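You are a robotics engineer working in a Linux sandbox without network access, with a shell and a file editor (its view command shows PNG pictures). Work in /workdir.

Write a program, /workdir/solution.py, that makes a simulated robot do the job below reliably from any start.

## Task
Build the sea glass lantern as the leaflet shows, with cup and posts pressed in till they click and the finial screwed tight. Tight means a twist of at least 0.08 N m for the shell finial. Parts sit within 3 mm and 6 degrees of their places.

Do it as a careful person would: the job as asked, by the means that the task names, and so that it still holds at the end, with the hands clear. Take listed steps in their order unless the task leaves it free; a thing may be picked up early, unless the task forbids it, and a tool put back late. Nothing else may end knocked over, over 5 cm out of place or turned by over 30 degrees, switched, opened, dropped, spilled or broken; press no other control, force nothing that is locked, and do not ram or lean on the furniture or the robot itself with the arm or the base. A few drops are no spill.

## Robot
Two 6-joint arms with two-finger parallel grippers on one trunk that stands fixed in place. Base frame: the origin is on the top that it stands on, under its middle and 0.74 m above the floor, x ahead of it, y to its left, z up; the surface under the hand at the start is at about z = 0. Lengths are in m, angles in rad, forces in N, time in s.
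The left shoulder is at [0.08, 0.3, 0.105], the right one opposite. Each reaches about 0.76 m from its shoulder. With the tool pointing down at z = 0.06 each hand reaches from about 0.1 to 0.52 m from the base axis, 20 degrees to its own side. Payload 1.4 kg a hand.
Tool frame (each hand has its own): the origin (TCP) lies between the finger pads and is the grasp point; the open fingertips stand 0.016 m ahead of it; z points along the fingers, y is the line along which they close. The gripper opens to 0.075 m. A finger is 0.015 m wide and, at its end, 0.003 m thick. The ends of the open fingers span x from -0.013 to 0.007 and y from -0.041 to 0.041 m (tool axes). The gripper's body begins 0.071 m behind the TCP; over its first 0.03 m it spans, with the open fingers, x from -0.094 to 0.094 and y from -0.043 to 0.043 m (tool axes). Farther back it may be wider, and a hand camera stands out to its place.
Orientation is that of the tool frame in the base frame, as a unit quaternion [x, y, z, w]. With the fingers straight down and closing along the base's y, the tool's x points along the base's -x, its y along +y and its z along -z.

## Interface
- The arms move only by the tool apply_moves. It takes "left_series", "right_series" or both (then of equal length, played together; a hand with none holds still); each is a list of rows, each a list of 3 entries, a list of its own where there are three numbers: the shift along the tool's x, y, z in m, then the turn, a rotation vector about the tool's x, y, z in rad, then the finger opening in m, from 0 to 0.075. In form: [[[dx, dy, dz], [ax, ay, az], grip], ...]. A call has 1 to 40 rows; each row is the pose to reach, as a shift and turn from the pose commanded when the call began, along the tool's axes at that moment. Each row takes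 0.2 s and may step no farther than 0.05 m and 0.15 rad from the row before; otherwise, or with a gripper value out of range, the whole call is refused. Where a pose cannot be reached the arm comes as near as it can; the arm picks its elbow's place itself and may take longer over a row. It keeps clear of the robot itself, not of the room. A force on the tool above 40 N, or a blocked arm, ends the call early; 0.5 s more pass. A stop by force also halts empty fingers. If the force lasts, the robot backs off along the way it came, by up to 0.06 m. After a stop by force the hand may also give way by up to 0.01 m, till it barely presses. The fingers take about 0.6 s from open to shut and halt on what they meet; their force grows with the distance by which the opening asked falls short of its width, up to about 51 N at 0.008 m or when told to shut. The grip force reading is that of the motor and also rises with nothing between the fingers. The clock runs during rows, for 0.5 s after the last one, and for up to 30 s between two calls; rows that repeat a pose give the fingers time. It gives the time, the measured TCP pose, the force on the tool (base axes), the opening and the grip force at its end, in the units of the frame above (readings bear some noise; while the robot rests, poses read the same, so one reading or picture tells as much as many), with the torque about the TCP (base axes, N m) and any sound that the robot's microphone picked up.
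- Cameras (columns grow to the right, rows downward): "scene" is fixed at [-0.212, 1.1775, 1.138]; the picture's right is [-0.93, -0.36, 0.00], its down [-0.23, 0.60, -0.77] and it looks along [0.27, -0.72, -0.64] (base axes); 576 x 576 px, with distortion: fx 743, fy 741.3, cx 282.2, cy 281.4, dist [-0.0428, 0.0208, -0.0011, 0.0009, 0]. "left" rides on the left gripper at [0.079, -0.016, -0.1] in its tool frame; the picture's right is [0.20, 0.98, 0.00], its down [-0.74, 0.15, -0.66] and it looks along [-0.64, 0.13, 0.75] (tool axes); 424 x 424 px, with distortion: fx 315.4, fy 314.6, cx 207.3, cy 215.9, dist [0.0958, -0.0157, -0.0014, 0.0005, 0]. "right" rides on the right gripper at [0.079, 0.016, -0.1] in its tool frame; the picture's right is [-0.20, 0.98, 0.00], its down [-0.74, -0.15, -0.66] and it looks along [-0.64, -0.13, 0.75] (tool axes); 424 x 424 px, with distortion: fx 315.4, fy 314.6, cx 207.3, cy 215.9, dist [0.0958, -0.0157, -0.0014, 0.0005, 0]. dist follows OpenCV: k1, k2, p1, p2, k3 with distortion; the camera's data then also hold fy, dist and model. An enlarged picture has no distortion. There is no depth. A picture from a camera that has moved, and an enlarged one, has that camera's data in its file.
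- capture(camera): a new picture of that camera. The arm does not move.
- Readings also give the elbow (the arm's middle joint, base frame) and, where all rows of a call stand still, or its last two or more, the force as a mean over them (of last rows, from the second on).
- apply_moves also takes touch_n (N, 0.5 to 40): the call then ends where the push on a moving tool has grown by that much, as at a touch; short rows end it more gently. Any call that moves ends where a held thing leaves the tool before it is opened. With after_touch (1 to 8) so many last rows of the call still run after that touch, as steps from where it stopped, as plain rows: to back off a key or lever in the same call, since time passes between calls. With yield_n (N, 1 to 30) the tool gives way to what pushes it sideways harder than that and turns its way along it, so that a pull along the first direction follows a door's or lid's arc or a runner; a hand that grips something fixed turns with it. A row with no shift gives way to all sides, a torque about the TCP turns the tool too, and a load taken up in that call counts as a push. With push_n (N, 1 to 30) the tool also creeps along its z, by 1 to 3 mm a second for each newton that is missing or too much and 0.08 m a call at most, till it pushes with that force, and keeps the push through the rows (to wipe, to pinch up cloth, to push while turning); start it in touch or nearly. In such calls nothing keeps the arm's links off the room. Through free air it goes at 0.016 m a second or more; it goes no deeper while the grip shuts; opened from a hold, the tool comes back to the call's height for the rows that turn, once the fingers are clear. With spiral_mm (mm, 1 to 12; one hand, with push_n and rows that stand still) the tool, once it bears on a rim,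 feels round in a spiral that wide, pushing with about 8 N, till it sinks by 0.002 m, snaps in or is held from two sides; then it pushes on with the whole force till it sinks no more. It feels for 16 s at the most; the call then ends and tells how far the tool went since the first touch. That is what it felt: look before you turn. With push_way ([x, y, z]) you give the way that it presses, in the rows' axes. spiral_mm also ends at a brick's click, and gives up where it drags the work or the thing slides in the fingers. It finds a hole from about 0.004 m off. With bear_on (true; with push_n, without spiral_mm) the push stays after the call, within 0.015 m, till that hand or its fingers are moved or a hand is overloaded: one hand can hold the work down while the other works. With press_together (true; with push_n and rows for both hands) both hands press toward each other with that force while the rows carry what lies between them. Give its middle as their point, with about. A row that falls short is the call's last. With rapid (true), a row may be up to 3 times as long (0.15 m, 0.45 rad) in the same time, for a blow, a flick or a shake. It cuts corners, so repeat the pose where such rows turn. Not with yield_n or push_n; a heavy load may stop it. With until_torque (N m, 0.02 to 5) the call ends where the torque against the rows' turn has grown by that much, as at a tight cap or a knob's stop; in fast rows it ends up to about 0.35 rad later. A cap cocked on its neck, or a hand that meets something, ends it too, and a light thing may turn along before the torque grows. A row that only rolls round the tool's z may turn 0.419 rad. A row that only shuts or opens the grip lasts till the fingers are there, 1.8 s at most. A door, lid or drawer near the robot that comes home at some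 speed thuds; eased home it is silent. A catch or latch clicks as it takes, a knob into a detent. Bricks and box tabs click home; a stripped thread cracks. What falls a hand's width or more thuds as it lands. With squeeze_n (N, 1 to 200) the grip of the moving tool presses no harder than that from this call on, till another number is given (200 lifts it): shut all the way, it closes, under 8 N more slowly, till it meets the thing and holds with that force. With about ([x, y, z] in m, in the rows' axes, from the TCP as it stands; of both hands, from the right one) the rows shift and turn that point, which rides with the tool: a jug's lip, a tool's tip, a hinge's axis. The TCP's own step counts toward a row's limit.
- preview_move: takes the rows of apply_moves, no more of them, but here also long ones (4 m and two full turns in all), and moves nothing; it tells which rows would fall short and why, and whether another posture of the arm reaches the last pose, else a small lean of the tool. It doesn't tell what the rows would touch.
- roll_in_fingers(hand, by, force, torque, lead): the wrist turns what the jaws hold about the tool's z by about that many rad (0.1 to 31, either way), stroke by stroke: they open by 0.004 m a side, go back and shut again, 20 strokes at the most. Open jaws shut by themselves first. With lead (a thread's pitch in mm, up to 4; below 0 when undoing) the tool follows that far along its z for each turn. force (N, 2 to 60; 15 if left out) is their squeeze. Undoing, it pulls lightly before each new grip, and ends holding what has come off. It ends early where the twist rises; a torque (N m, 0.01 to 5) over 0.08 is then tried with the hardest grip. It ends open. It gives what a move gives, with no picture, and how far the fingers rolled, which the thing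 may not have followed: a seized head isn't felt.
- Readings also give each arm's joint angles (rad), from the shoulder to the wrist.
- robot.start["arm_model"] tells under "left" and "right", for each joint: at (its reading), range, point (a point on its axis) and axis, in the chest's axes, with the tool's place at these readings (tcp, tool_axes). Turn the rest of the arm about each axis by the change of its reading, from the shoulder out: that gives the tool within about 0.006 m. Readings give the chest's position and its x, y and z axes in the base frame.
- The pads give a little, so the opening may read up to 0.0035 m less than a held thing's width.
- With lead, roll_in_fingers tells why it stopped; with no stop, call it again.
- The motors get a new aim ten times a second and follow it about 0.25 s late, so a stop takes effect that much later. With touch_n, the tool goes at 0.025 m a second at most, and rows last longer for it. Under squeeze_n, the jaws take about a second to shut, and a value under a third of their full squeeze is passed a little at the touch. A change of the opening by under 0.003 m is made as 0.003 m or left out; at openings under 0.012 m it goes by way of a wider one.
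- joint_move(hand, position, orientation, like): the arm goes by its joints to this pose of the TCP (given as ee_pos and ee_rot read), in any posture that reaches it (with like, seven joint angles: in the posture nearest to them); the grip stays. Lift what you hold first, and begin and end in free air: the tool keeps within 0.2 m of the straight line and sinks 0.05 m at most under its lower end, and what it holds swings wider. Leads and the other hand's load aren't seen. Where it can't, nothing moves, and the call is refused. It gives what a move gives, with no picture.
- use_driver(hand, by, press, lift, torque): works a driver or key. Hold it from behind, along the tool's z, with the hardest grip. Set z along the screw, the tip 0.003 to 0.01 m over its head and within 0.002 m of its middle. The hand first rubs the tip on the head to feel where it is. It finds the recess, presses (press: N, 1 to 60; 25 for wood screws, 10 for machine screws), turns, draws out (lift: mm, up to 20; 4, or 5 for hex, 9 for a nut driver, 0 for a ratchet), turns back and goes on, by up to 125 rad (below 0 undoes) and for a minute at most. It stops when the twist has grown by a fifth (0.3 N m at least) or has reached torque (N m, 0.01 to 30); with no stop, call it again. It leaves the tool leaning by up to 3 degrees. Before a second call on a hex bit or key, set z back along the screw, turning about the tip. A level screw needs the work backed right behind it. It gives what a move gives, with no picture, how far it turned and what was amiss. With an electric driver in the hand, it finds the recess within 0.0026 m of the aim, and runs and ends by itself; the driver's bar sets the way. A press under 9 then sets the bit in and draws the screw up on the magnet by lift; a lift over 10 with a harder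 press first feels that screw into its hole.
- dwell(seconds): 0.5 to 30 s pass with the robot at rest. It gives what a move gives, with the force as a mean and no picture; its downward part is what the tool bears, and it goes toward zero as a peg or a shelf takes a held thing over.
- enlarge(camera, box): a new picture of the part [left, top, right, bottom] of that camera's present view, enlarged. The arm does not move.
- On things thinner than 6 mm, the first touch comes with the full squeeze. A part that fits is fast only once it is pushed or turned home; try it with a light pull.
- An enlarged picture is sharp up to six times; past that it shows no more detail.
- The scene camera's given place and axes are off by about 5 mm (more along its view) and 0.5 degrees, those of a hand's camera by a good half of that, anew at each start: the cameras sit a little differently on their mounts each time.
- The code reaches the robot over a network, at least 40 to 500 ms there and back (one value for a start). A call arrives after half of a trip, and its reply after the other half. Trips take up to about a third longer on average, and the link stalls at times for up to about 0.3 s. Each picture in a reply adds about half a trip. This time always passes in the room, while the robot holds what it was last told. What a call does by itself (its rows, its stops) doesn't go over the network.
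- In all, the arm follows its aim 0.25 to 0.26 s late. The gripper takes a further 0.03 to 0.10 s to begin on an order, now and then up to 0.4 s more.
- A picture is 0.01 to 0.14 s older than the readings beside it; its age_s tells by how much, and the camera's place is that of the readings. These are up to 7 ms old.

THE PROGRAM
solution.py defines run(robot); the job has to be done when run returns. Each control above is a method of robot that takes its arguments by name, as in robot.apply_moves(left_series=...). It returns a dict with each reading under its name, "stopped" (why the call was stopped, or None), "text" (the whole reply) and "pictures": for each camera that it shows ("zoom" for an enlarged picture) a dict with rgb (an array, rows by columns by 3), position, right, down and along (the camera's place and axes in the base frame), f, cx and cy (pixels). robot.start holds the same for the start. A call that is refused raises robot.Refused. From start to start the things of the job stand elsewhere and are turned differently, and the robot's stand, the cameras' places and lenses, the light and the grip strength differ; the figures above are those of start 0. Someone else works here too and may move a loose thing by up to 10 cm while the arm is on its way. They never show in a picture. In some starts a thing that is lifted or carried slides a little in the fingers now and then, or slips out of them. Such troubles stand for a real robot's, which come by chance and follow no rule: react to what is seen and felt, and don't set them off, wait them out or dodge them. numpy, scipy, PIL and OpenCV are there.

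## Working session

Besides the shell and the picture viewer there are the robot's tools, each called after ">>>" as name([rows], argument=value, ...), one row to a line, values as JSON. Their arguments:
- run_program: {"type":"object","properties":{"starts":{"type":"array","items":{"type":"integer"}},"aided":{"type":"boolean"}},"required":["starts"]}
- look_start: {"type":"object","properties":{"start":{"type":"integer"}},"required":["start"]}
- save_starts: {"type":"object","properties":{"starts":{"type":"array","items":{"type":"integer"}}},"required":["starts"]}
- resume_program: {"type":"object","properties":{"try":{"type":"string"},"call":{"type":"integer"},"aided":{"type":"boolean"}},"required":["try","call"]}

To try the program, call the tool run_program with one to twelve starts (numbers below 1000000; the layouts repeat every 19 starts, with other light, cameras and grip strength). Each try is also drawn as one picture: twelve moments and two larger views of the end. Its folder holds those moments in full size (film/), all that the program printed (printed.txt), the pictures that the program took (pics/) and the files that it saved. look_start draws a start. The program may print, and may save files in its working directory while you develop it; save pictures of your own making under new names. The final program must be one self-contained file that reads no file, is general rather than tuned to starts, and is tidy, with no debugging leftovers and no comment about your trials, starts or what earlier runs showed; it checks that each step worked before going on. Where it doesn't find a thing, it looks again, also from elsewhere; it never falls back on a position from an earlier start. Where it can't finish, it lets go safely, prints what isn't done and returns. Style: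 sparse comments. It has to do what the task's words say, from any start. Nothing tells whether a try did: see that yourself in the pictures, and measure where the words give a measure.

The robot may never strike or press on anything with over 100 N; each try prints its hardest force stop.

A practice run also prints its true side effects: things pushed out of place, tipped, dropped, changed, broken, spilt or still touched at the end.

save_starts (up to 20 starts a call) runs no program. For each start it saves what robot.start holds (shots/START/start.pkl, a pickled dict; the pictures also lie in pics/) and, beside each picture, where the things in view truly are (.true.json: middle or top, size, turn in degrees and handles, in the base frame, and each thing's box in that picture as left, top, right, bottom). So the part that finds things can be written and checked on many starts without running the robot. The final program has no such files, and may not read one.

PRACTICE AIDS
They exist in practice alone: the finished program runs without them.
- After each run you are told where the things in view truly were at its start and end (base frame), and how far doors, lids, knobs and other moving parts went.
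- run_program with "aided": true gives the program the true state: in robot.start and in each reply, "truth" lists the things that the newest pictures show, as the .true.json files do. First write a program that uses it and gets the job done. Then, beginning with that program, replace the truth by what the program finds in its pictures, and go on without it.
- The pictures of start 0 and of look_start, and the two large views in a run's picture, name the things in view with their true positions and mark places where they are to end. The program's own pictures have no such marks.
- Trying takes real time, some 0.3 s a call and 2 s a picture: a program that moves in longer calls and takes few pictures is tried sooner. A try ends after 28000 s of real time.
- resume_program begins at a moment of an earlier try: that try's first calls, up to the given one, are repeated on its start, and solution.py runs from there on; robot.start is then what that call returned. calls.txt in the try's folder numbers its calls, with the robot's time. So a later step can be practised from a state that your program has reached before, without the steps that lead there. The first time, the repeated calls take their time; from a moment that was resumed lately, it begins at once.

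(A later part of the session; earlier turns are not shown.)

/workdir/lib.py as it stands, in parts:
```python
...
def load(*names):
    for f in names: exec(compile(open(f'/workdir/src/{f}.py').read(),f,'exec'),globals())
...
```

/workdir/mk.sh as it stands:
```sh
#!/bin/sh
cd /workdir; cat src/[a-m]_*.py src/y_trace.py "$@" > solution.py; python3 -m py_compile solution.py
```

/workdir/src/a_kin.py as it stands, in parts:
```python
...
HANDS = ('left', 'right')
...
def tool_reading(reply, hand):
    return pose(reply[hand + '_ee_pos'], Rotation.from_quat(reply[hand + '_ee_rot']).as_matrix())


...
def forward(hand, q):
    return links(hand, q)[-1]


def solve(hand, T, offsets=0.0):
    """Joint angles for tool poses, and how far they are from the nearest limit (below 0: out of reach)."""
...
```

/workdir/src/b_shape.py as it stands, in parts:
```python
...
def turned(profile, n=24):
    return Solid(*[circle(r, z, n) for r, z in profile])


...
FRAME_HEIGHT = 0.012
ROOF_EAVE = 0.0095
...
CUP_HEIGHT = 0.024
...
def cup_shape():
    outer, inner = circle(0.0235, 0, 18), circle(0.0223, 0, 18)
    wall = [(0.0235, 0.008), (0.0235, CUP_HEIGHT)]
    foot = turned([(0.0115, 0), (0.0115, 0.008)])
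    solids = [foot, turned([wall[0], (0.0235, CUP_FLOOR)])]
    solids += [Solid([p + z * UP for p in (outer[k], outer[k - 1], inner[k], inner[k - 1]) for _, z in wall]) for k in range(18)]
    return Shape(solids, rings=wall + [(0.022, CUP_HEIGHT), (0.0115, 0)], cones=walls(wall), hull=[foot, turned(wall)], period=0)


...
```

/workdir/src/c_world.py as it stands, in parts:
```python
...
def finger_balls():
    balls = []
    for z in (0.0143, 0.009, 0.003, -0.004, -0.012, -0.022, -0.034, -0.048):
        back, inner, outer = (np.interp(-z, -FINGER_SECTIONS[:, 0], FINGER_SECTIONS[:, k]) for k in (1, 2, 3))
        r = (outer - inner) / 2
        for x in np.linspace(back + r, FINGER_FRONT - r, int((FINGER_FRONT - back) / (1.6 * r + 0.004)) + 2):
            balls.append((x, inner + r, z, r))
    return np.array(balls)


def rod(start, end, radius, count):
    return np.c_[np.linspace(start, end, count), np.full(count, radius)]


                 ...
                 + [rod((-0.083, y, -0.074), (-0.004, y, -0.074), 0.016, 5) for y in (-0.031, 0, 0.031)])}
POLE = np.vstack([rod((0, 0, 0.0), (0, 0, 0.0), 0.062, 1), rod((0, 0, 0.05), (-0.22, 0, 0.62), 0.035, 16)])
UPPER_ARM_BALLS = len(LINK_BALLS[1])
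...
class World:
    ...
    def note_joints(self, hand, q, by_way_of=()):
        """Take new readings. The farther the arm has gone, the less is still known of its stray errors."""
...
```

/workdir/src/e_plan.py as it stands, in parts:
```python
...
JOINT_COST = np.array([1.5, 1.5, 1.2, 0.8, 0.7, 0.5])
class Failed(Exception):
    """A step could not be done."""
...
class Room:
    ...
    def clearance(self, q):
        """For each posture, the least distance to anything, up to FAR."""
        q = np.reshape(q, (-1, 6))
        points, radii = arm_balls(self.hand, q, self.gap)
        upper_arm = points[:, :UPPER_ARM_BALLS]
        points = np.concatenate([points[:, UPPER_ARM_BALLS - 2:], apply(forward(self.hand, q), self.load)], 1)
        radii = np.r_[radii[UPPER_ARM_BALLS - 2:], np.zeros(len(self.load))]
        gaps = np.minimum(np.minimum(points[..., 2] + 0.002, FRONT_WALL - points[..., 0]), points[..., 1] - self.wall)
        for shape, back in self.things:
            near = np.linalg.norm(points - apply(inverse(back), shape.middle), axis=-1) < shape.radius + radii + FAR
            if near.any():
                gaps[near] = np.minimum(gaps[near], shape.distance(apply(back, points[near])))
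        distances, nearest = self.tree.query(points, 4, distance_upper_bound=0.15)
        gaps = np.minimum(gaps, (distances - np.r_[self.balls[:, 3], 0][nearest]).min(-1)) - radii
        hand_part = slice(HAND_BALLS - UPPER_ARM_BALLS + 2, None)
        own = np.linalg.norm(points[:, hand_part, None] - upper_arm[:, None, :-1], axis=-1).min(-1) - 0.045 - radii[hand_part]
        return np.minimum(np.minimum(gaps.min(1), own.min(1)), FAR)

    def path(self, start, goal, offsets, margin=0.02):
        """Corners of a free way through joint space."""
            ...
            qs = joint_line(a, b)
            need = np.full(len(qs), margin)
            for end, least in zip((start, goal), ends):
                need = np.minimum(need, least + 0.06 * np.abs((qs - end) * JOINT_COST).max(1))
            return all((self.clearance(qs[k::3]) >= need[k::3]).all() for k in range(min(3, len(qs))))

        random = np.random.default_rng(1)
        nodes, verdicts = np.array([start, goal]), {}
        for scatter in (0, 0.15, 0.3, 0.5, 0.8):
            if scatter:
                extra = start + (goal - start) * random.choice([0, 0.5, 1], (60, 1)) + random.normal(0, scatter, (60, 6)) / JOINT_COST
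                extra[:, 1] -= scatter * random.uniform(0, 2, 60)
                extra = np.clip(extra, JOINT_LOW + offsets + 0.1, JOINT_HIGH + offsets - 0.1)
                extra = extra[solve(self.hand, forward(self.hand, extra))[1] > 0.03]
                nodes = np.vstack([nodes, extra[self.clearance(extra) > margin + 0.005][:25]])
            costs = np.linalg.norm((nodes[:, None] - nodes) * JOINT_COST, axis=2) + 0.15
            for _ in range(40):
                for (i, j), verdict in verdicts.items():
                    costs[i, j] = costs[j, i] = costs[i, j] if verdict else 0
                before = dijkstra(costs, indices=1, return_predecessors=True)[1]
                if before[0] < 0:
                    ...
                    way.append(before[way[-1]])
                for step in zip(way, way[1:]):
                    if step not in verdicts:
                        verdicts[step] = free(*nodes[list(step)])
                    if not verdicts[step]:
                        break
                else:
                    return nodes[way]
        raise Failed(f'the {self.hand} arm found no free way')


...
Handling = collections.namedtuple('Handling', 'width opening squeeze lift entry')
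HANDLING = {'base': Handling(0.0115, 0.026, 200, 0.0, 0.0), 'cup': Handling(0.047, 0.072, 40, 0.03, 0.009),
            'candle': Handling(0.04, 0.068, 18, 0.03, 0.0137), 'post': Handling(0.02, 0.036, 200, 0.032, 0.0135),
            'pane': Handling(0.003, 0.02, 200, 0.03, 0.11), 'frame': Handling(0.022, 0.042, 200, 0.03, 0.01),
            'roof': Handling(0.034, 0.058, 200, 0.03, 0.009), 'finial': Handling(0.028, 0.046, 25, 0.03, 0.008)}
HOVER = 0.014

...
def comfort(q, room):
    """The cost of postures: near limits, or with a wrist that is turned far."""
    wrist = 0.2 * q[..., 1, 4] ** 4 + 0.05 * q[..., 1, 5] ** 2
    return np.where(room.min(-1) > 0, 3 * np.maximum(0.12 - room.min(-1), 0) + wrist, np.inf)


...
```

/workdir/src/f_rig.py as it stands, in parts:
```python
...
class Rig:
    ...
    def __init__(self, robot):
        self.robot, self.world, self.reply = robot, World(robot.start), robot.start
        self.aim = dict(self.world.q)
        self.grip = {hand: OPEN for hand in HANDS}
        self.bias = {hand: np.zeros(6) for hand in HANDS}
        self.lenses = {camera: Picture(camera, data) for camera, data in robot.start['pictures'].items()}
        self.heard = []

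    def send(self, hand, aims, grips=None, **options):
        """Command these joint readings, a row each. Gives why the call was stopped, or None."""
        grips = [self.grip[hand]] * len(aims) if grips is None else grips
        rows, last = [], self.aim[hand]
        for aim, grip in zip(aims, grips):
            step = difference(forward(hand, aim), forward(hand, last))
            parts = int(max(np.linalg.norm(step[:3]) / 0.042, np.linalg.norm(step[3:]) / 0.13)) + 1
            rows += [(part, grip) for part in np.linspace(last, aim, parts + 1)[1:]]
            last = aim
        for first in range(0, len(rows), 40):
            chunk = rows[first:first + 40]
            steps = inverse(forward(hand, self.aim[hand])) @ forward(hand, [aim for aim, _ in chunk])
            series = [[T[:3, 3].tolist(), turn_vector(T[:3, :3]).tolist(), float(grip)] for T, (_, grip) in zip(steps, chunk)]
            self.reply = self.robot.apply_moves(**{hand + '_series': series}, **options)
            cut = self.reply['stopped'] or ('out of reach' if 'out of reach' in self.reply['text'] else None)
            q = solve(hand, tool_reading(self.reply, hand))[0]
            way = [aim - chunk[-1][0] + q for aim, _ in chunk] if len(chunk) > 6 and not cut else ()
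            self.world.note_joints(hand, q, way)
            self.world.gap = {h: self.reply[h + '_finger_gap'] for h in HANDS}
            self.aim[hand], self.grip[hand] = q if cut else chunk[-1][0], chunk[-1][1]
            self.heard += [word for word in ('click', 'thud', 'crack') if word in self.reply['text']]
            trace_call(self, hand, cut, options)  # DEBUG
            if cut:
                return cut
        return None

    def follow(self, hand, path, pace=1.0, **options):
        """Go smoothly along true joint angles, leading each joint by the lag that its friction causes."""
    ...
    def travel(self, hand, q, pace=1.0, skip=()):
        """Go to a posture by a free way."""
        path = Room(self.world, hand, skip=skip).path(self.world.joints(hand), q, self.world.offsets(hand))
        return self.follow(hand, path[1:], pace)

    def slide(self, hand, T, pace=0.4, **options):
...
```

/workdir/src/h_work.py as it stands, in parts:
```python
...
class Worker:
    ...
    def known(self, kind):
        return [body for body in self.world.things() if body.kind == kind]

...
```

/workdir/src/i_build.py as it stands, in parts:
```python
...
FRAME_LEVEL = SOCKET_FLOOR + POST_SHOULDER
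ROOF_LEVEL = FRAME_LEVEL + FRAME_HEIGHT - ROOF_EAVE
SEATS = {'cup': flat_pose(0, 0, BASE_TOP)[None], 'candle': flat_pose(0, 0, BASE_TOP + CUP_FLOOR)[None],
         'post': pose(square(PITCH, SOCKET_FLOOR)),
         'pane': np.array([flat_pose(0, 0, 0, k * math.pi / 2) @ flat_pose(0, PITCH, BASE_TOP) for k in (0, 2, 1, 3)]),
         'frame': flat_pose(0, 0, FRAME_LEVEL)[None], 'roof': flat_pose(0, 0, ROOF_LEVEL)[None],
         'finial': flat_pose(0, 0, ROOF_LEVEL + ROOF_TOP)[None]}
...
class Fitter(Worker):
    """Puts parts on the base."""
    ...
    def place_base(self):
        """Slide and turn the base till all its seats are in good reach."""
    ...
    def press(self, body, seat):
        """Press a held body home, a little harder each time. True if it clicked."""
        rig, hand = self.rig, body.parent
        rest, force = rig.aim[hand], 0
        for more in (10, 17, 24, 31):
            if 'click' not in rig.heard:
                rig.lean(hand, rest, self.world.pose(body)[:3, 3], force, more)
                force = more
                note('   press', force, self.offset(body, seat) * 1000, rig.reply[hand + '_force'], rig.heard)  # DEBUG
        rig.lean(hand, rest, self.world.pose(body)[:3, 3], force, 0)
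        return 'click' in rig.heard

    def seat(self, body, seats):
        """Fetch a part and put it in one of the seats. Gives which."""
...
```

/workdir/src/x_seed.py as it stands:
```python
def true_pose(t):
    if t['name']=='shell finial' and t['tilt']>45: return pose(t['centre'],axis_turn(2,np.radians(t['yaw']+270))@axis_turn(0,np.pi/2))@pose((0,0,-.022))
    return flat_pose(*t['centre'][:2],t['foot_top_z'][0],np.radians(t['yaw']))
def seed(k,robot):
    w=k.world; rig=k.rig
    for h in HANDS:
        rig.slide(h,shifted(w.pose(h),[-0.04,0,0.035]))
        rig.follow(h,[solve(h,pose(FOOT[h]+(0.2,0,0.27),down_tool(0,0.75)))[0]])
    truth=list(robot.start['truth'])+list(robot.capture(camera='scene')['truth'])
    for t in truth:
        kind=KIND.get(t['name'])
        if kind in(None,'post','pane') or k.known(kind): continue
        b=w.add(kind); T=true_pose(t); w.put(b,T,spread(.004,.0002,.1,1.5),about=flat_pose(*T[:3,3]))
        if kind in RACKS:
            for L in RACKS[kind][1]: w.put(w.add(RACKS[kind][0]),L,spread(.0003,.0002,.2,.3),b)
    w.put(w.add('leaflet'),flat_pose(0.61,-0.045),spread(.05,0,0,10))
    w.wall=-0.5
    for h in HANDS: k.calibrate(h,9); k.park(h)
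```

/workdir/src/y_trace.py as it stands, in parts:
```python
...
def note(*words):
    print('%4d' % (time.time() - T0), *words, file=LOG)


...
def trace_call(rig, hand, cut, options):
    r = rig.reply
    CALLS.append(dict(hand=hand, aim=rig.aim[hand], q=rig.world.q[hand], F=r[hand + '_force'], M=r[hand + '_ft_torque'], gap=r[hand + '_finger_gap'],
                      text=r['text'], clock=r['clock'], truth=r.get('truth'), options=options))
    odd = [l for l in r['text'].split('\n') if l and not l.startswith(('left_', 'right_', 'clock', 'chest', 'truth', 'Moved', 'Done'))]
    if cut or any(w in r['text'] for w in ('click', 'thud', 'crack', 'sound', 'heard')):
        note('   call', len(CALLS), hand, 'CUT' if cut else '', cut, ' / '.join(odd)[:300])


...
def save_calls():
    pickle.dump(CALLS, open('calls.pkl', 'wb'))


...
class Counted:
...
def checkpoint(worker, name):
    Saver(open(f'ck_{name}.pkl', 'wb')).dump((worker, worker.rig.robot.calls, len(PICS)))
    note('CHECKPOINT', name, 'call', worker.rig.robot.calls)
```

View /workdir/start0/pics/000_scene.png

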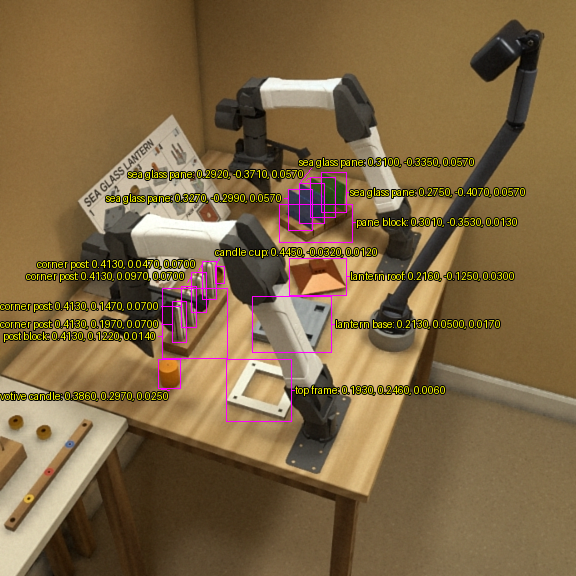

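```bash
cd /workdir && ls runs/011_start4 | head -30; tail -30 runs/011_start4/log.txt; cat mont.py; cat runs/011_start4/calls.txt | tail -3
```

```text
calls.pkl
calls.txt
ck_candle.pkl
ck_cup.pkl
ck_frame.pkl
ck_pane.pkl
ck_post.pkl
ck_roof.pkl
film
film.png
log.txt
pics
printed.txt
s000.jpg
s001.jpg
s002.jpg
s003.jpg
s004.jpg
s005.jpg
s006.jpg
s007.jpg
s008.jpg
s009.jpg
s010.jpg
s011.jpg
s012.jpg
s013.jpg
s014.jpg
s015.jpg
s016.jpg
 671    see 95 right base 0.90 n70 s4 OK
 671    see 95 right roof 0.94 n284 s1 OK
 671    sight right [True, True] [ -7.5   -3.12  19.84 -19.49  16.69   3.79]
 675    see 96 right base 0.87 n60 s14 OK
 675    see 96 right roof 0.94 n284 s0 OK
 676    sight right [True, True] [-1.2   0.35 13.21  3.62  1.96 -1.11]
 683    before [-0.3  -0.2  11.22  3.49  0.98  1.9 ]
 687    down to 7.0 [-0.79  0.04  4.93 -4.9   0.84 -1.89] [1.3, -1.2, 1.7]
 691    down to 3.5 [-0.76  0.16  5.06 -0.52  1.58 -0.05] [0.1, 2.2, 2.4]
 694    down to 0.0 [-0.46  0.04  4.56 10.54 -5.12 -1.44] [0.5, 3.2, 6.0]
 703    see 97 right base 0.91 n106 s9 OK
 703    see 97 right roof 0.92 n287 s0 OK
 703    sight right [True, True] [-3.47  0.76 10.77 -2.53  7.95 -2.21]
 712    before [-2.55 -0.27  9.09 -4.97  9.79  2.4 ]
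 714    down to 7.0 [-0.65 -0.06  5.19 -2.53  5.8  -1.54] [1.7, 3.7, 0.8]
 717    down to 3.5 [-0.45  0.24  4.56  7.76 -3.04 -3.97] [2.6, 1.5, 3.2]
 719    down to 0.0 [-0.65  0.45  4.24  7.36 -1.18 -3.79] [0.9, 1.0, 5.1]
 727    see 98 right base 0.89 n62 s8 OK
 727    see 98 right roof 0.93 n287 s0 OK
 727    sight right [True, True] [-2.94 -0.33 13.35 -1.74  6.35  3.49]
 729    before [-0.14 -0.52 10.79  4.97 -0.95  0.33]
 733    down to 7.0 [ 0.15 -0.05 10.74 13.32 -4.53  0.19] [0.3, 3.0, 3.7]
 737    down to 3.5 [-0.77 -0.25  4.43  6.39 -2.26  3.01] [0.1, -2.1, 0.8]
 740    down to 0.0 [-0.81  0.07  4.02  6.7  -0.09  4.44] [0.3, 0.6, 5.9]
 743    seated [-0.75  0.29  3.71  8.34 -0.09  4.26] [0.3, 0.7, 10.5]
 748    see 99 right base 0.98 n435 s5 OK
 750    see 100 scene base 0.90 n1113 s107 NO
 750    verify [-0.26 -0.57  2.13  2.62  4.67 10.76]
 750    truth ([0.247, -0.071, 0.16], [0.13, 0.189], 16.0, 0) mine [248.73 -69.67 129.43]
 750 CHECKPOINT roof call 418
import sys,cv2,numpy as np
def mont(files,out,cols=3,size=None):
    ims=[cv2.imread(f) if isinstance(f,str) else f for f in files]
    if size is None: size=max(i.shape[1] for i in ims)
    h=int(size*ims[0].shape[0]/ims[0].shape[1])
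    ims=[cv2.resize(i,(size,h),interpolation=cv2.INTER_AREA if i.shape[1]>size else cv2.INTER_CUBIC) for i in ims]
    for i,f in zip(ims,files):
        if isinstance(f,str): cv2.putText(i,f.split('/')[-1][:-4],(3,14),0,0.5,(0,255,255),1)
    while len(ims)%cols: ims.append(np.zeros_like(ims[0]))
    cv2.imwrite(out,np.vstack([np.hstack(ims[k:k+cols]) for k in range(0,len(ims),cols)]))
if __name__=='__main__':
    mont(sys.argv[4:],sys.argv[1],int(sys.argv[2]),int(sys.argv[3]))
416 685.0 s apply_moves
417 685.2 s enlarge
418 685.6 s enlarge
```

```bash
cd /workdir && grep -n "CUT\|FAILED" -B3 -A3 runs/011_start16/log.txt | cut -c1-420 | head -60; python3 -c "
import pickle
s=pickle.load(open('shots/0/start.pkl','rb'))
print(s['arm_model']['left'])
print(s['text'][:1500])"
```

```text
86- 127 take candle left tilt 5 [-1.57 -0.14  2.31  0.89  0.02  0.2 ]
87- 129    see 24 left candle 0.83 n208 s26 OK
88- 131    see 25 left candle 0.83 n211 s8 OK
89: 132    call 52 left CUT out of reach left hand out of reach, approached as far as the arm can: row 2 (row 2: the arm would meet the robot's body; short by 0.005 m and 0.017 rad) / left joints allow a turn about the tool's z of: [0.0, -1.92]
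90: 133    call 53 left CUT out of reach left hand out of reach, approached as far as the arm can: row 1 (row 1: the arm would meet the robot's body; short by 0.005 m and 0.017 rad) / left joints allow a turn about the tool's z of: [0.0, -1.92]
91- 135    miss [-1.81 -0.52 -5.46  9.27 -6.61  3.38] gap 39.1 15.1
92- 137    hover [-0.92  0.35  1.49  1.21  0.01  0.12] tilt 5
93- 140    see 26 left base 0.84 n246 s1 OK
--
382- 723    see 94 left roof 0.94 n271 s5 OK
383- 727    miss [1.61 0.36 1.39 1.65 4.87 0.19] gap 33.5 54.1
384- 729    hover [-0.83 -0.09  1.68  1.   -0.27 -0.41] tilt 35
385: 732 FAILED the left arm found no free way
{'at': [0.00803, 0.43354, 0.0, 1.31144, 1.40761, 1.56469, 0.011], 'range': [[-2.58309, 3.01942], [-1.53589, 2.05949], [0.0, 0.0], [0.03491, 3.05433], [-1.53589, 1.53589], [0.03491, 3.10669], [-2.05949, 2.05949]], 'point': [[0.06, 0.3, -0.0409], [0.08, 0.2998, 0.0], [0.08, 0.2998, 0.0], [0.1909, 0.2989, 0.2396], [0.4426, 0.2969, 0.2562], [0.4813, 0.2966, 0.1818], [0.4414, 0.2967, 0.1469]], 'axis': [[0.0, 0.0, -1.0], [0.008, 1.0, 0.0], [0.0, 0.0, 0.0], [0.008, 1.0, 0.0], [0.008, 1.0, 0.0], [0.9999, -0.008, -0.0111], [0.0112, 0.006, 0.9999]], 'slides': [False, False, False, False, False, False, False], 'tcp': [0.3959, 0.2958, 0.0164], 'tool_axes': [[-0.9999, -0.003, 0.0112], [-0.0031, 1.0, -0.006], [-0.0112, -0.006, -0.9999]]}
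clock: 0.0
left_ee_pos: [0.3959, 0.2959, 0.1214]
left_ee_rot: [-0.002, 1.0, -0.003, -0.005]
left_force: [-0.5, -1.0, -1.3]
left_ft_torque: [-0.01, 0.01, -0.01]
left_finger_gap: 0.075
left_grasp_force: 0.0
left_joint angles: [0.009, 0.433, 0.0, 1.311, 1.408, 1.566, 0.01]
left_elbow: [0.1912, 0.2989, 0.345]
right_ee_pos: [0.3968, -0.2961, 0.1248]
right_ee_rot: [0.002, 1.0, 0.004, -0.008]
right_force: [-0.2, -0.2, -0.6]
right_ft_torque: [0.0, -0.04, -0.02]
right_finger_gap: 0.075
right_grasp_force: 0.0
right_joint angles: [0.007, 0.442, 0.0, 1.286, 1.428, 1.564, 0.01]
right_elbow: [0.1932, -0.299, 0.3441]
chest position: [0.0, -0.0, 0.1052]
chest axes: [[1.0, 0.0, 0.0], [0.0, 1.0, 0.0], [0.0, 0.0, 1.0]]
```

```bash
cd /workdir && python3 - <<'EOF'
import re
def sub(f,a,b,n=1):
    s=open(f).read(); assert s.count(a)>=1,(f,a); s=s.replace(a,b) if n==0 else s.replace(a,b,n); open(f,'w').write(s)
sub('src/b_shape.py',"wall = [(0.0235, 0.008), (0.0235, CUP_HEIGHT)]","wall = [(0.0235, 0.009), (0.0235, CUP_HEIGHT)]")
sub('src/b_shape.py',"turned([(0.0115, 0), (0.0115, 0.008)])","turned([(0.0115, 0), (0.0115, 0.009)])")
sub('src/c_world.py',"POLE = np.vstack([rod((0, 0, 0.0), (0, 0, 0.0), 0.062, 1), rod((0, 0, 0.05), (-0.22, 0, 0.62), 0.035, 16)])",
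 "POLE = np.vstack([rod((0, 0, 0.0), (0, 0, 0.075), 0.062, 3), rod((0, 0, 0.085), (-0.22, 0, 0.62), 0.035, 16)])")
sub('src/c_world.py',"for z in (0.0143, 0.009, 0.003, -0.004, -0.012, -0.022, -0.034, -0.048):","for z in (0.0143, 0.009, 0.003, -0.004, -0.012, -0.022, -0.034, -0.046, -0.056):")
sub('src/e_plan.py',"""        radii = np.r_[radii[UPPER_ARM_BALLS - 2:], np.zeros(len(self.load))]
""","""        radii = np.r_[(radii + np.clip(0.25 * (radii - 0.012), 0, 0.008))[UPPER_ARM_BALLS - 2:], np.zeros(len(self.load))]
""")
sub('src/e_plan.py',"""        for scatter in (0, 0.15, 0.3, 0.5, 0.8):
            if scatter:
                extra = start + (goal - start) * random.choice([0, 0.5, 1], (60, 1)) + random.normal(0, scatter, (60, 6)) / JOINT_COST
                extra[:, 1] -= scatter * random.uniform(0, 2, 60)
""","""        for scatter in (0, 0.001, 0.15, 0.3, 0.5, 0.8):
            if scatter:
                extra = start + (goal - start) * random.choice([0, 0.5, 1], (60, 1)) + random.normal(0, scatter, (60, 6)) / JOINT_COST
                extra[:, 1] -= scatter * random.uniform(0, 2, 60)
                if scatter < 0.1:
                    extra = np.array([start + (goal - start) * share - (0, rise, 0, 0, 0, 0) for share in (0, 0.5, 1) for rise in (0.1, 0.2, 0.35, 0.6)])
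""")
sub('src/e_plan.py',"""        raise Failed(f'the {self.hand} arm found no free way')
""","""        if margin > 0.012:
            return self.path(start, goal, offsets, 0.012)
        raise Failed(f'the {self.hand} arm found no free way')
""")
sub('src/e_plan.py',"""    wrist = 0.2 * q[..., 1, 4] ** 4 + 0.05 * q[..., 1, 5] ** 2
    return np.where(room.min(-1) > 0, 3 * np.maximum(0.12 - room.min(-1), 0) + wrist, np.inf)""",
"""    wrist = 0.2 * q[..., 1, 4] ** 4 + 0.05 * q[..., 1, 5] ** 2
    stretch = 0.4 * np.maximum(q[..., 1, 1] - 0.6, 0)
    return np.where(room.min(-1) > 0, 3 * np.maximum(0.12 - room.min(-1), 0) + wrist + stretch, np.inf)""")
sub('src/e_plan.py',"Handling(0.047, 0.072, 40, 0.03, 0.009)","Handling(0.047, 0.072, 40, 0.03, 0.007)")
sub('src/e_plan.py',"Handling(0.04, 0.068, 18, 0.03, 0.0137), 'post': Handling(0.02, 0.036, 200, 0.032, 0.0135)","Handling(0.04, 0.068, 18, 0.03, 0.013), 'post': Handling(0.02, 0.036, 200, 0.032, 0.014)")
sub('src/e_plan.py',"Handling(0.034, 0.058, 200, 0.03, 0.009)","Handling(0.034, 0.058, 200, 0.03, 0.008)")
sub('src/e_plan.py',"HOVER = 0.014","HOVER = 0.018")
sub('src/f_rig.py',"self.heard += [word for word in ('click', 'thud', 'crack') if word in self.reply['text']]","self.heard += [word for word in ('click', 'snap', 'thud', 'crack') if word in self.reply['text']]")
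sub('src/i_build.py',"ROOF_LEVEL = FRAME_LEVEL + FRAME_HEIGHT - ROOF_EAVE","ROOF_LEVEL = 0.130")
EOF
grep -h "snap\|click" runs/011_*/log.txt | cut -c1-200 | head -5; grep -h "take\|miss\|hover" runs/011_start4/log.txt | cut -c1-150 | head -50; python3 - <<'EOF'
import pickle
C=pickle.load(open('/workdir/runs/011_start4/calls.pkl','rb'))
for c in C:
    if 'snap' in c['text']: print([l for l in c['text'].split('\n') if 'snap' in l]); 
print(C[40]['text'])
EOF
```

```text
 114    call 42 left  None left joints allow a turn about the tool's z of: [2.269, -1.92] / heard: snap
 202    call 88 left  None left joints allow a turn about the tool's z of: [1.92, -2.269] / heard: snap
 311    call 143 left  None left joints allow a turn about the tool's z of: [1.745, -2.443] / heard: snap
 371    call 169 left  None left joints allow a turn about the tool's z of: [1.396, -2.793] / heard: snap
 422    call 193 left  None left joints allow a turn about the tool's z of: [1.571, -2.618] / heard: snap
  89 take base right tilt 0 [ 0.67  0.51  1.54  1.08 -0.    0.18]
  97    miss [-0.3   0.43 -0.15 -1.49  3.5  -2.12] gap 11.3 57.0
 112 base missed by [-4.32 -8.95  0.01  0.19 -0.06 15.66]
 113 take cup right tilt 10 [ 0.59  0.8   1.1   1.07 -0.01 -0.08]
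 121    miss [ 1.06 -1.43  1.86  0.7   4.2   0.35] gap 46.2 34.4
 123    hover [ 0.88  0.12  1.92  0.94 -0.01 -0.08] tilt 10
 154 take candle left tilt 10 [-0.85  0.07  2.1   0.8  -0.01 -0.07]
 163    miss [-0.34  0.48 -0.65 -1.5  -0.72 -1.8 ] gap 38.9 15.2
 165    hover [-1.1   0.57  1.17  1.22  0.01  0.06] tilt 10
 184 take post left tilt 15 [-0.26  0.28  1.57  1.04  0.1   0.36]
 191    miss [-0.19  0.57 -1.82 -0.91 -3.73 -1.5 ] gap 19.2 57.1
 193    hover [-1.2   0.26  1.47  1.15 -0.03 -0.1 ] tilt 15
 234 take post left tilt 15 [-0.38  0.37  1.45  1.09  0.12  0.48]
 243    miss [ 1.71  1.01  1.54 -2.95  7.8   7.99] gap 19.2 56.8
 245    hover [-0.95  0.36  1.35  1.19 -0.09 -0.34] tilt 15
 288 take post left tilt 20 [-0.51  0.41  1.4   1.04  0.2   0.59]
 294    miss [-0.14 -0.37 -1.51  0.87 -3.1  -2.31] gap 19.2 56.9
 297    hover [-1.22  0.59  1.01  1.19 -0.03 -0.08] tilt 20
 337 take post left tilt 25 [-0.63  0.48  1.31  1.02  0.29  0.69]
 343    miss [-1.02  0.12 -1.21 -0.9  -2.97 -9.53] gap 19.2 56.3
 346    hover [-1.    0.58  1.03  1.1  -0.13 -0.27] tilt 25
 386 take pane right tilt 26 [ 0.29  0.26  1.69  0.76 -0.14 -0.29]
 395    miss [ 0.66 -0.4   1.32 -0.27  0.6   1.48] gap 2.2 57.2
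 397    hover [ 0.8  -0.14  1.56  1.34 -0.22 -0.49] tilt 26
 441 take pane right tilt 31 [ 0.2   0.16  1.85  0.61 -0.12 -0.2 ]
 449    miss [-0.5   0.19  1.31 -0.27  0.93  5.86] gap 2.2 57.3
 452    hover [ 1.1   0.06  1.38  1.33 -0.39 -0.76] tilt 31
 496 take pane right tilt 36 [ 0.09  0.07  1.98  0.47 -0.07 -0.1 ]
 504    miss [ 0.83  0.05  1.37 -0.65  5.03 -2.49] gap 2.2 57.0
 507    hover [ 0.81 -0.2   1.63  1.36  0.52  0.94] tilt 35
 555 take pane right tilt 46 [-0.03 -0.03  2.17  0.2  -0.   -0.  ]
 564    miss [-0.33 -0.48  0.23  3.3  -1.7   7.36] gap 2.2 57.2
 566    hover [0.58 0.09 1.4  1.34 0.75 1.14] tilt 46
 615 take frame left tilt 20 [-0.01 -0.15  2.38  0.9   0.35  1.53]
 622    miss [-0.   -0.65 -0.35  1.27  2.98 -2.35] gap 21.1 57.4
 624    hover [-1.22  0.4   1.17  1.23 -0.03 -0.08] tilt 20
 651 take roof right tilt 25 [ 0.08 -0.41  2.47  0.65 -0.05 -0.1 ]
 658    miss [ 0.43  0.61  0.18 -1.42  0.35 -1.3 ] gap 33.5 57.0
 660    hover [ 0.96 -0.06  1.59  1.27 -0.27 -0.64] tilt 25
['heard: snap']
['heard: snap']
['heard: snap']
['heard: snap']
['heard: snap']
clock: 171.5
left_ee_pos: [0.2577, 0.3004, 0.2684]
left_ee_rot: [-0.019, 0.935, -0.012, 0.354]
left_force: [-0.1, -0.8, -0.2]
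left_ft_torque: [0.06, 0.05, 0.0]
left_finger_gap: 0.0751
left_grasp_force: 0.1
left_joint angles: [-0.03, -0.597, 0.0, 1.751, 1.264, 1.545, 0.023]
left_elbow: [-0.068, 0.2959, 0.323]
right_ee_pos: [0.4429, -0.0438, 0.0236]
right_ee_rot: [-0.262, 0.961, 0.017, 0.085]
right_force: [-0.3, 1.5, 0.8]
right_ft_torque: [-0.01, 0.06, 0.0]
right_finger_gap: 0.0718
right_grasp_force: 0.1
right_joint angles: [0.592, 0.81, 0.0, 1.077, 1.082, 1.593, 0.058]
right_elbow: [0.2349, -0.1819, 0.2871]
right joints allow a turn about the tool's z of: [2.094, -2.094]
chest position: [-0.0, 0.0, 0.1051]
chest axes: [[1.0, 0.0, 0.0], [0.0, 1.0, 0.0], [0.0, 0.0, 1.0]]
```

```bash
cd /workdir && python3 - <<'EOF'
def sub(f,a,b,n=1):
    s=open(f).read(); assert s.count(a)>=1,(f,a); s=s.replace(a,b) if n==0 else s.replace(a,b,n); open(f,'w').write(s)
sub('src/f_rig.py',"self.heard += [word for word in ('click', 'snap', 'thud', 'crack') if word in self.reply['text']]",
 "self.heard += [word for word in ('click', 'snap', 'thud', 'crack') if word in self.reply['text']]\n            self.adrift[hand] = self.adrift[hand] or cut == 'out of reach'")
sub('src/f_rig.py',"        self.heard = []\n","        self.heard, self.adrift = [], {hand: False for hand in HANDS}\n")
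sub('src/f_rig.py',"""        return self.follow(hand, path[1:], pace)
""","""        cut = self.follow(hand, path[1:], pace)
        if self.adrift[hand] and not cut:
            self.anchor(hand)
        return cut

    def anchor(self, hand):
        \"\"\"After a row fell short the commanded pose is unknown; a move by the joints sets it again.\"\"\"
        T, angles = forward(hand, self.aim[hand]), self.reply[hand + '_joint angles']
        try:
            self.reply = self.robot.joint_move(hand=hand, position=T[:3, 3].tolist(), like=angles,
                                               orientation=Rotation.from_matrix(T[:3, :3]).as_quat().tolist())
        except self.robot.Refused:
            return
        self.adrift[hand] = False
        self.world.note_joints(hand, solve(hand, tool_reading(self.reply, hand))[0])
        note('   anchored', (self.aim[hand] - self.world.q[hand]) * 1000)  # DEBUG
""")
sub('src/i_build.py',"if 'click' not in rig.heard:","if not {'click', 'snap'} & set(rig.heard):")
sub('src/i_build.py',"return 'click' in rig.heard","return bool({'click', 'snap'} & set(rig.heard))")
sub('src/y_trace.py',"'Moved', 'Done'))]","'Moved', 'Done', 'left joints', 'right joints'))]")
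EOF
cat > src/x_two.py <<'EOF'
def run(robot):
    robot=Counted(robot); k=Fitter(robot); w=k.world; rig=k.rig
    try:
        seed(k,robot)
        rig.adrift['left']=True; rig.anchor('left')
        k.place_base()
        for kind in ('cup','candle','post','pane','frame','roof'):
            free=list(SEATS[kind]); 
            for n,b in enumerate(k.known(kind)):
                free.pop(k.seat(b,np.array(free[:2] if kind=='pane' and n==0 else free[:1] if kind=='pane' and n==1 else free)))
            checkpoint(k,kind)
    except Failed as e: print('FAILED',e); note('FAILED',e)
    finally: save_calls()
EOF
./mk.sh src/x_seed.py src/x_two.py
```

```text
(no output)
```

>>> run_program(starts=[0,2,6,7,9,16], aided=true)

```text
start 0: the program ran to its end; ended at 272 s after 118 calls; force stops 1, the hardest at 40 N; side effects: none; picture: runs/012_start0/film.png
truly, at the start (base frame, m): lantern base middle [0.213, 0.05, 0.017], turned 94.0 degrees; sea glass pane middle [0.327, -0.299, 0.057], turned -26.0 degrees; sea glass pane middle [0.292, -0.371, 0.057], turned -26.0 degrees; sea glass pane middle [0.31, -0.335, 0.057], turned -26.0 degrees; sea glass pane middle [0.275, -0.407, 0.057], turned -26.0 degrees; votive candle middle [0.386, 0.297, 0.025], turned 121.0 degrees; top frame middle [0.193, 0.246, 0.006], turned 1.0 degrees; lantern roof middle [0.216, -0.125, 0.03], turned -54.0 degrees; corner post middle [0.413, 0.197, 0.07], turned -90.0 degrees; corner post middle [0.413, 0.147, 0.07], turned -90.0 degrees; corner post middle [0.413, 0.097, 0.07], turned -90.0 degrees; corner post middle [0.413, 0.047, 0.07], turned -90.0 degrees; candle cup middle [0.445, -0.032, 0.012], turned 79.0 degrees; shell finial middle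 [0.441, -0.13, 0.014], turned 75.0 degrees; pane block middle [0.301, -0.353, 0.013], turned -116.0 degrees; post block middle [0.413, 0.122, 0.014], turned -90.0 degrees
truly, at the end (base frame, m): lantern base middle [0.218, 0.042, 0.017], turned 109.0 degrees; sea glass pane middle [0.327, -0.299, 0.057], turned -26.0 degrees; sea glass pane middle [0.292, -0.371, 0.057], turned -26.0 degrees; sea glass pane middle [0.31, -0.335, 0.057], turned -26.0 degrees; sea glass pane middle [0.275, -0.407, 0.057], turned -26.0 degrees; votive candle middle [0.218, 0.043, 0.062], turned 63.0 degrees; top frame middle [0.193, 0.246, 0.006], turned 1.0 degrees; lantern roof middle [0.216, -0.125, 0.03], turned -54.0 degrees; corner post middle [0.413, 0.197, 0.07], turned -90.0 degrees; corner post middle [0.413, 0.147, 0.07], turned -90.0 degrees; corner post middle [0.413, 0.097, 0.07], turned -90.0 degrees; corner post middle [0.413, 0.047, 0.07], turned -90.0 degrees; shell finial middle [0.441, -0.13, 0.014], turned 75.0 degrees; post block middle [0.413, 0.122, 0.014], turned -90.0 degrees; pane block middle [0.301, -0.353, 0.013], turned -116.0 degrees; lantern leaflet middle [0.619, -0.09, 0.133], turned -90.0 degrees
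FAILED the post was not where it should be

start 2: the program ran to its end; ended at 207 s after 95 calls; force stops 0; side effects: none; picture: runs/012_start2/film.png
truly, at the start (base frame, m): lantern base middle [0.203, -0.104, 0.017], turned 6.0 degrees; sea glass pane middle [0.421, -0.287, 0.057], turned 13.0 degrees; sea glass pane middle [0.439, -0.365, 0.057], turned 13.0 degrees; sea glass pane middle [0.43, -0.326, 0.057], turned 13.0 degrees; sea glass pane middle [0.448, -0.404, 0.057], turned 13.0 degrees; votive candle middle [0.24, 0.032, 0.025], turned -134.0 degrees; top frame middle [0.201, 0.213, 0.006], turned 83.0 degrees; lantern roof middle [0.183, -0.277, 0.03], turned -173.0 degrees; corner post middle [0.377, 0.188, 0.07], turned -100.0 degrees; corner post middle [0.369, 0.139, 0.07], turned -100.0 degrees; corner post middle [0.36, 0.09, 0.07], turned -100.0 degrees; corner post middle [0.352, 0.04, 0.07], turned -100.0 degrees; candle cup middle [0.408, -0.159, 0.012], turned 162.0 degrees; shell finial middle [0.317, -0.3, 0.014], turned -106.0 degrees; pane block middle [0.435, -0.345, 0.013], turned -77.0 degrees; post block middle [0.364, 0.114, 0.014], turned -100.0 degrees
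truly, at the end (base frame, m): lantern base middle [0.203, -0.104, 0.017], turned 6.0 degrees; sea glass pane middle [0.421, -0.287, 0.057], turned 13.0 degrees; sea glass pane middle [0.439, -0.365, 0.057], turned 13.0 degrees; sea glass pane middle [0.43, -0.326, 0.057], turned 13.0 degrees; sea glass pane middle [0.448, -0.404, 0.057], turned 13.0 degrees; votive candle middle [0.204, -0.104, 0.062], turned -142.0 degrees; top frame middle [0.201, 0.213, 0.006], turned 83.0 degrees; lantern roof middle [0.183, -0.277, 0.03], turned -173.0 degrees; corner post middle [0.377, 0.188, 0.07], turned -100.0 degrees; corner post middle [0.369, 0.139, 0.07], turned -100.0 degrees; corner post middle [0.36, 0.09, 0.07], turned -100.0 degrees; corner post middle [0.352, 0.04, 0.07], turned -100.0 degrees; candle cup middle [0.203, -0.104, 0.038], turned -143.0 degrees; post block middle [0.364, 0.114, 0.014], turned -100.0 degrees; lantern leaflet middle [0.619, -0.09, 0.133], turned -90.0 degrees
FAILED the post was not where it should be

start 6: the program ran to its end; ended at 170 s after 62 calls; force stops 0; side effects: none; picture: runs/012_start6/film.png
truly, at the start (base frame, m): lantern base middle [0.297, 0.06, 0.017], turned 152.0 degrees; sea glass pane middle [0.447, -0.183, 0.057], turned -22.0 degrees; sea glass pane middle [0.417, -0.259, 0.057], turned -22.0 degrees; sea glass pane middle [0.432, -0.221, 0.057], turned -22.0 degrees; sea glass pane middle [0.402, -0.295, 0.057], turned -22.0 degrees; votive candle middle [0.19, 0.216, 0.025], turned 116.0 degrees; top frame middle [0.21, 0.405, 0.006], turned 66.0 degrees; lantern roof middle [0.209, -0.153, 0.03], turned -172.0 degrees; corner post middle [0.415, 0.38, 0.07], turned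 -117.0 degrees; corner post middle [0.393, 0.335, 0.07], turned -117.0 degrees; corner post middle [0.37, 0.291, 0.07], turned -117.0 degrees; corner post middle [0.348, 0.246, 0.07], turned -117.0 degrees; candle cup middle [0.467, -0.041, 0.012], turned 111.0 degrees; shell finial middle [0.565, -0.286, 0.014], turned -55.0 degrees; pane block middle [0.425, -0.239, 0.013], turned -112.0 degrees; post block middle [0.381, 0.313, 0.014], turned -117.0 degrees
truly, at the end (base frame, m): lantern base middle [0.279, 0.074, 0.017], turned -165.0 degrees; sea glass pane middle [0.447, -0.183, 0.057], turned -22.0 degrees; sea glass pane middle [0.417, -0.259, 0.057], turned -22.0 degrees; sea glass pane middle [0.432, -0.221, 0.057], turned -22.0 degrees; sea glass pane middle [0.402, -0.295, 0.057], turned -22.0 degrees; votive candle middle [0.19, 0.216, 0.025], turned 116.0 degrees; top frame middle [0.21, 0.405, 0.006], turned 66.0 degrees; lantern roof middle [0.209, -0.153, 0.03], turned -172.0 degrees; corner post middle [0.415, 0.38, 0.07], turned -117.0 degrees; corner post middle [0.393, 0.335, 0.07], turned -117.0 degrees; corner post middle [0.37, 0.291, 0.07], turned -117.0 degrees; candle cup middle [0.467, -0.041, 0.012], turned 111.0 degrees; shell finial middle [0.565, -0.286, 0.014], turned -55.0 degrees; lantern leaflet middle [0.619, 0.01, 0.133], turned -90.0 degrees; pane block middle [0.425, -0.239, 0.013], turned -112.0 degrees; post block middle [0.381, 0.313, 0.014], turned -117.0 degrees
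FAILED the cup was not where it should be

start 7: the program ran to its end; ended at 180 s after 73 calls; force stops 0; side effects: ln cup is still touched; picture: runs/012_start7/film.png
truly, at the start (base frame, m): lantern base middle [0.158, -0.079, 0.017], turned -10.0 degrees; sea glass pane middle [0.366, -0.308, 0.057], turned 6.0 degrees; sea glass pane middle [0.374, -0.388, 0.057], turned 6.0 degrees; sea glass pane middle [0.37, -0.348, 0.057], turned 6.0 degrees; sea glass pane middle [0.378, -0.428, 0.057], turned 6.0 degrees; votive candle middle [0.509, 0.174, 0.025], turned -62.0 degrees; top frame middle [0.187, 0.149, 0.006], turned -48.0 degrees; lantern roof middle [0.23, -0.299, 0.03], turned 10.0 degrees; corner post middle [0.393, 0.286, 0.07], turned -100.0 degrees; corner post middle [0.384, 0.237, 0.07], turned -100.0 degrees; corner post middle [0.376, 0.188, 0.07], turned -100.0 degrees; corner post middle [0.368, 0.138, 0.07], turned -100.0 degrees; candle cup middle [0.424, 0.023, 0.012], turned 92.0 degrees; shell finial middle [0.356, -0.176, 0.014], turned -21.0 degrees; pane block middle [0.372, -0.368, 0.013], turned -84.0 degrees; post block middle [0.38, 0.212, 0.014], turned -100.0 degrees
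truly, at the end (base frame, m): lantern base middle [0.172, -0.083, 0.017], turned 15.0 degrees; sea glass pane middle [0.366, -0.308, 0.057], turned 6.0 degrees; sea glass pane middle [0.374, -0.388, 0.057], turned 6.0 degrees; sea glass pane middle [0.37, -0.348, 0.057], turned 6.0 degrees; sea glass pane middle [0.378, -0.428, 0.057], turned 6.0 degrees; votive candle middle [0.509, 0.174, 0.025], turned -62.0 degrees; top frame middle [0.187, 0.149, 0.006], turned -48.0 degrees; lantern roof middle [0.23, -0.299, 0.03], turned 10.0 degrees; corner post middle [0.393, 0.286, 0.07], turned -100.0 degrees; corner post middle [0.384, 0.237, 0.07], turned -100.0 degrees; corner post middle [0.376, 0.188, 0.07], turned -100.0 degrees; corner post middle [0.368, 0.138, 0.07], turned -100.0 degrees; candle cup middle [0.178, -0.084, 0.053], turned 61.0 degrees; shell finial middle [0.356, -0.176, 0.014], turned -21.0 degrees; pane block middle [0.372, -0.368, 0.013], turned -84.0 degrees; post block middle [0.38, 0.212, 0.014], turned -100.0 degrees
FAILED the base was not where it should be

start 9: the program ran to its end; ended at 348 s after 207 calls; force stops 0; side effects: ln post2 is still touched; picture: runs/012_start9/film.png
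truly, at the start (base frame, m): lantern base middle [0.284, -0.199, 0.017], turned 84.0 degrees; sea glass pane middle [0.36, -0.345, 0.057], turned 0.0 degrees; sea glass pane middle [0.36, -0.425, 0.057], turned 0.0 degrees; sea glass pane middle [0.36, -0.385, 0.057], turned 0.0 degrees; sea glass pane middle [0.361, -0.465, 0.057], turned 0.0 degrees; top frame middle [0.228, 0.206, 0.006], turned 30.0 degrees; lantern roof middle [0.206, -0.368, 0.03], turned 113.0 degrees; corner post middle [0.424, 0.238, 0.07], turned -106.0 degrees; corner post middle [0.41, 0.19, 0.07], turned -106.0 degrees; corner post middle [0.396, 0.142, 0.07], turned -106.0 degrees; corner post middle [0.382, 0.094, 0.07], turned -106.0 degrees; candle cup middle [0.27, -0.016, 0.012], turned 174.0 degrees; shell finial middle [0.603, -0.475, 0.014], turned -172.0 degrees; post block middle [0.403, 0.166, 0.014], turned -106.0 degrees; pane block middle [0.36, -0.405, 0.013], turned -90.0 degrees; thumb nut middle [0.545, 0.51, 0.008], turned 90.0 degrees
truly, at the end (base frame, m): lantern base middle [0.283, -0.155, 0.017], turned 88.0 degrees; sea glass pane middle [0.36, -0.345, 0.057], turned 0.0 degrees; sea glass pane middle [0.36, -0.425, 0.057], turned 0.0 degrees; sea glass pane middle [0.36, -0.385, 0.057], turned 0.0 degrees; sea glass pane middle [0.361, -0.465, 0.057], turned 0.0 degrees; top frame middle [0.228, 0.206, 0.006], turned 30.0 degrees; lantern roof middle [0.206, -0.368, 0.03], turned 113.0 degrees; corner post middle [0.237, -0.105, 0.074], turned 178.0 degrees; corner post middle [0.333, -0.109, 0.074], turned 178.0 degrees; corner post middle [0.327, -0.204, 0.093], turned 178.0 degrees; candle cup middle [0.283, -0.155, 0.038], turned 147.0 degrees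; shell finial middle [0.603, -0.475, 0.014], turned -172.0 degrees; pane block middle [0.36, -0.405, 0.013], turned -90.0 degrees; lantern leaflet middle [0.611, -0.075, 0.133], turned -90.0 degrees; post block middle [0.403, 0.166, 0.014], turned -106.0 degrees; thumb nut middle [0.545, 0.51, 0.008], turned 90.0 degrees
FAILED the post would not go into its place

start 16: the program ran to its end; ended at 661 s after 383 calls; force stops 0; side effects: none; picture: runs/012_start16/film.png
truly, at the start (base frame, m): lantern base middle [0.257, 0.028, 0.017], turned -75.0 degrees; sea glass pane middle [0.417, -0.204, 0.057], turned 5.0 degrees; sea glass pane middle [0.425, -0.284, 0.057], turned 5.0 degrees; sea glass pane middle [0.421, -0.244, 0.057], turned 5.0 degrees; sea glass pane middle [0.428, -0.324, 0.057], turned 5.0 degrees; votive candle middle [0.055, 0.102, 0.025], turned -48.0 degrees; top frame middle [0.213, 0.377, 0.006], turned -3.0 degrees; lantern roof middle [0.237, -0.212, 0.03], turned 68.0 degrees; corner post middle [0.429, 0.369, 0.07], turned -74.0 degrees; corner post middle [0.443, 0.321, 0.07], turned -74.0 degrees; corner post middle [0.456, 0.272, 0.07], turned -74.0 degrees; corner post middle [0.47, 0.224, 0.07], turned -74.0 degrees; candle cup middle [0.417, 0.076, 0.012], turned -69.0 degrees; shell finial middle [0.174, -0.363, 0.014], turned -157.0 degrees; pane block middle [0.423, -0.264, 0.013], turned -85.0 degrees; post block middle [0.449, 0.297, 0.014], turned -74.0 degrees
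truly, at the end (base frame, m): lantern base middle [0.257, 0.028, 0.017], turned -75.0 degrees; sea glass pane middle [0.211, 0.017, 0.075], turned 105.0 degrees; sea glass pane middle [0.269, -0.019, 0.075], turned 15.0 degrees; sea glass pane middle [0.303, 0.039, 0.075], turned 105.0 degrees; sea glass pane middle [0.245, 0.075, 0.075], turned 15.0 degrees; votive candle middle [0.257, 0.027, 0.062], turned -106.0 degrees; top frame middle [0.258, 0.028, 0.132], turned -165.0 degrees; lantern roof middle [0.258, 0.028, 0.16], turned 15.0 degrees; corner post middle [0.223, -0.031, 0.074], turned -165.0 degrees; corner post middle [0.198, 0.062, 0.074], turned -165.0 degrees; corner post middle [0.316, -0.006, 0.074], turned -165.0 degrees; shell finial middle [0.174, -0.363, 0.014], turned -157.0 degrees; post block middle [0.449, 0.296, 0.014], turned -74.0 degrees; pane block middle [0.423, -0.264, 0.013], turned -85.0 degrees; lantern leaflet middle [0.619, 0.01, 0.133], turned -90.0 degrees
```

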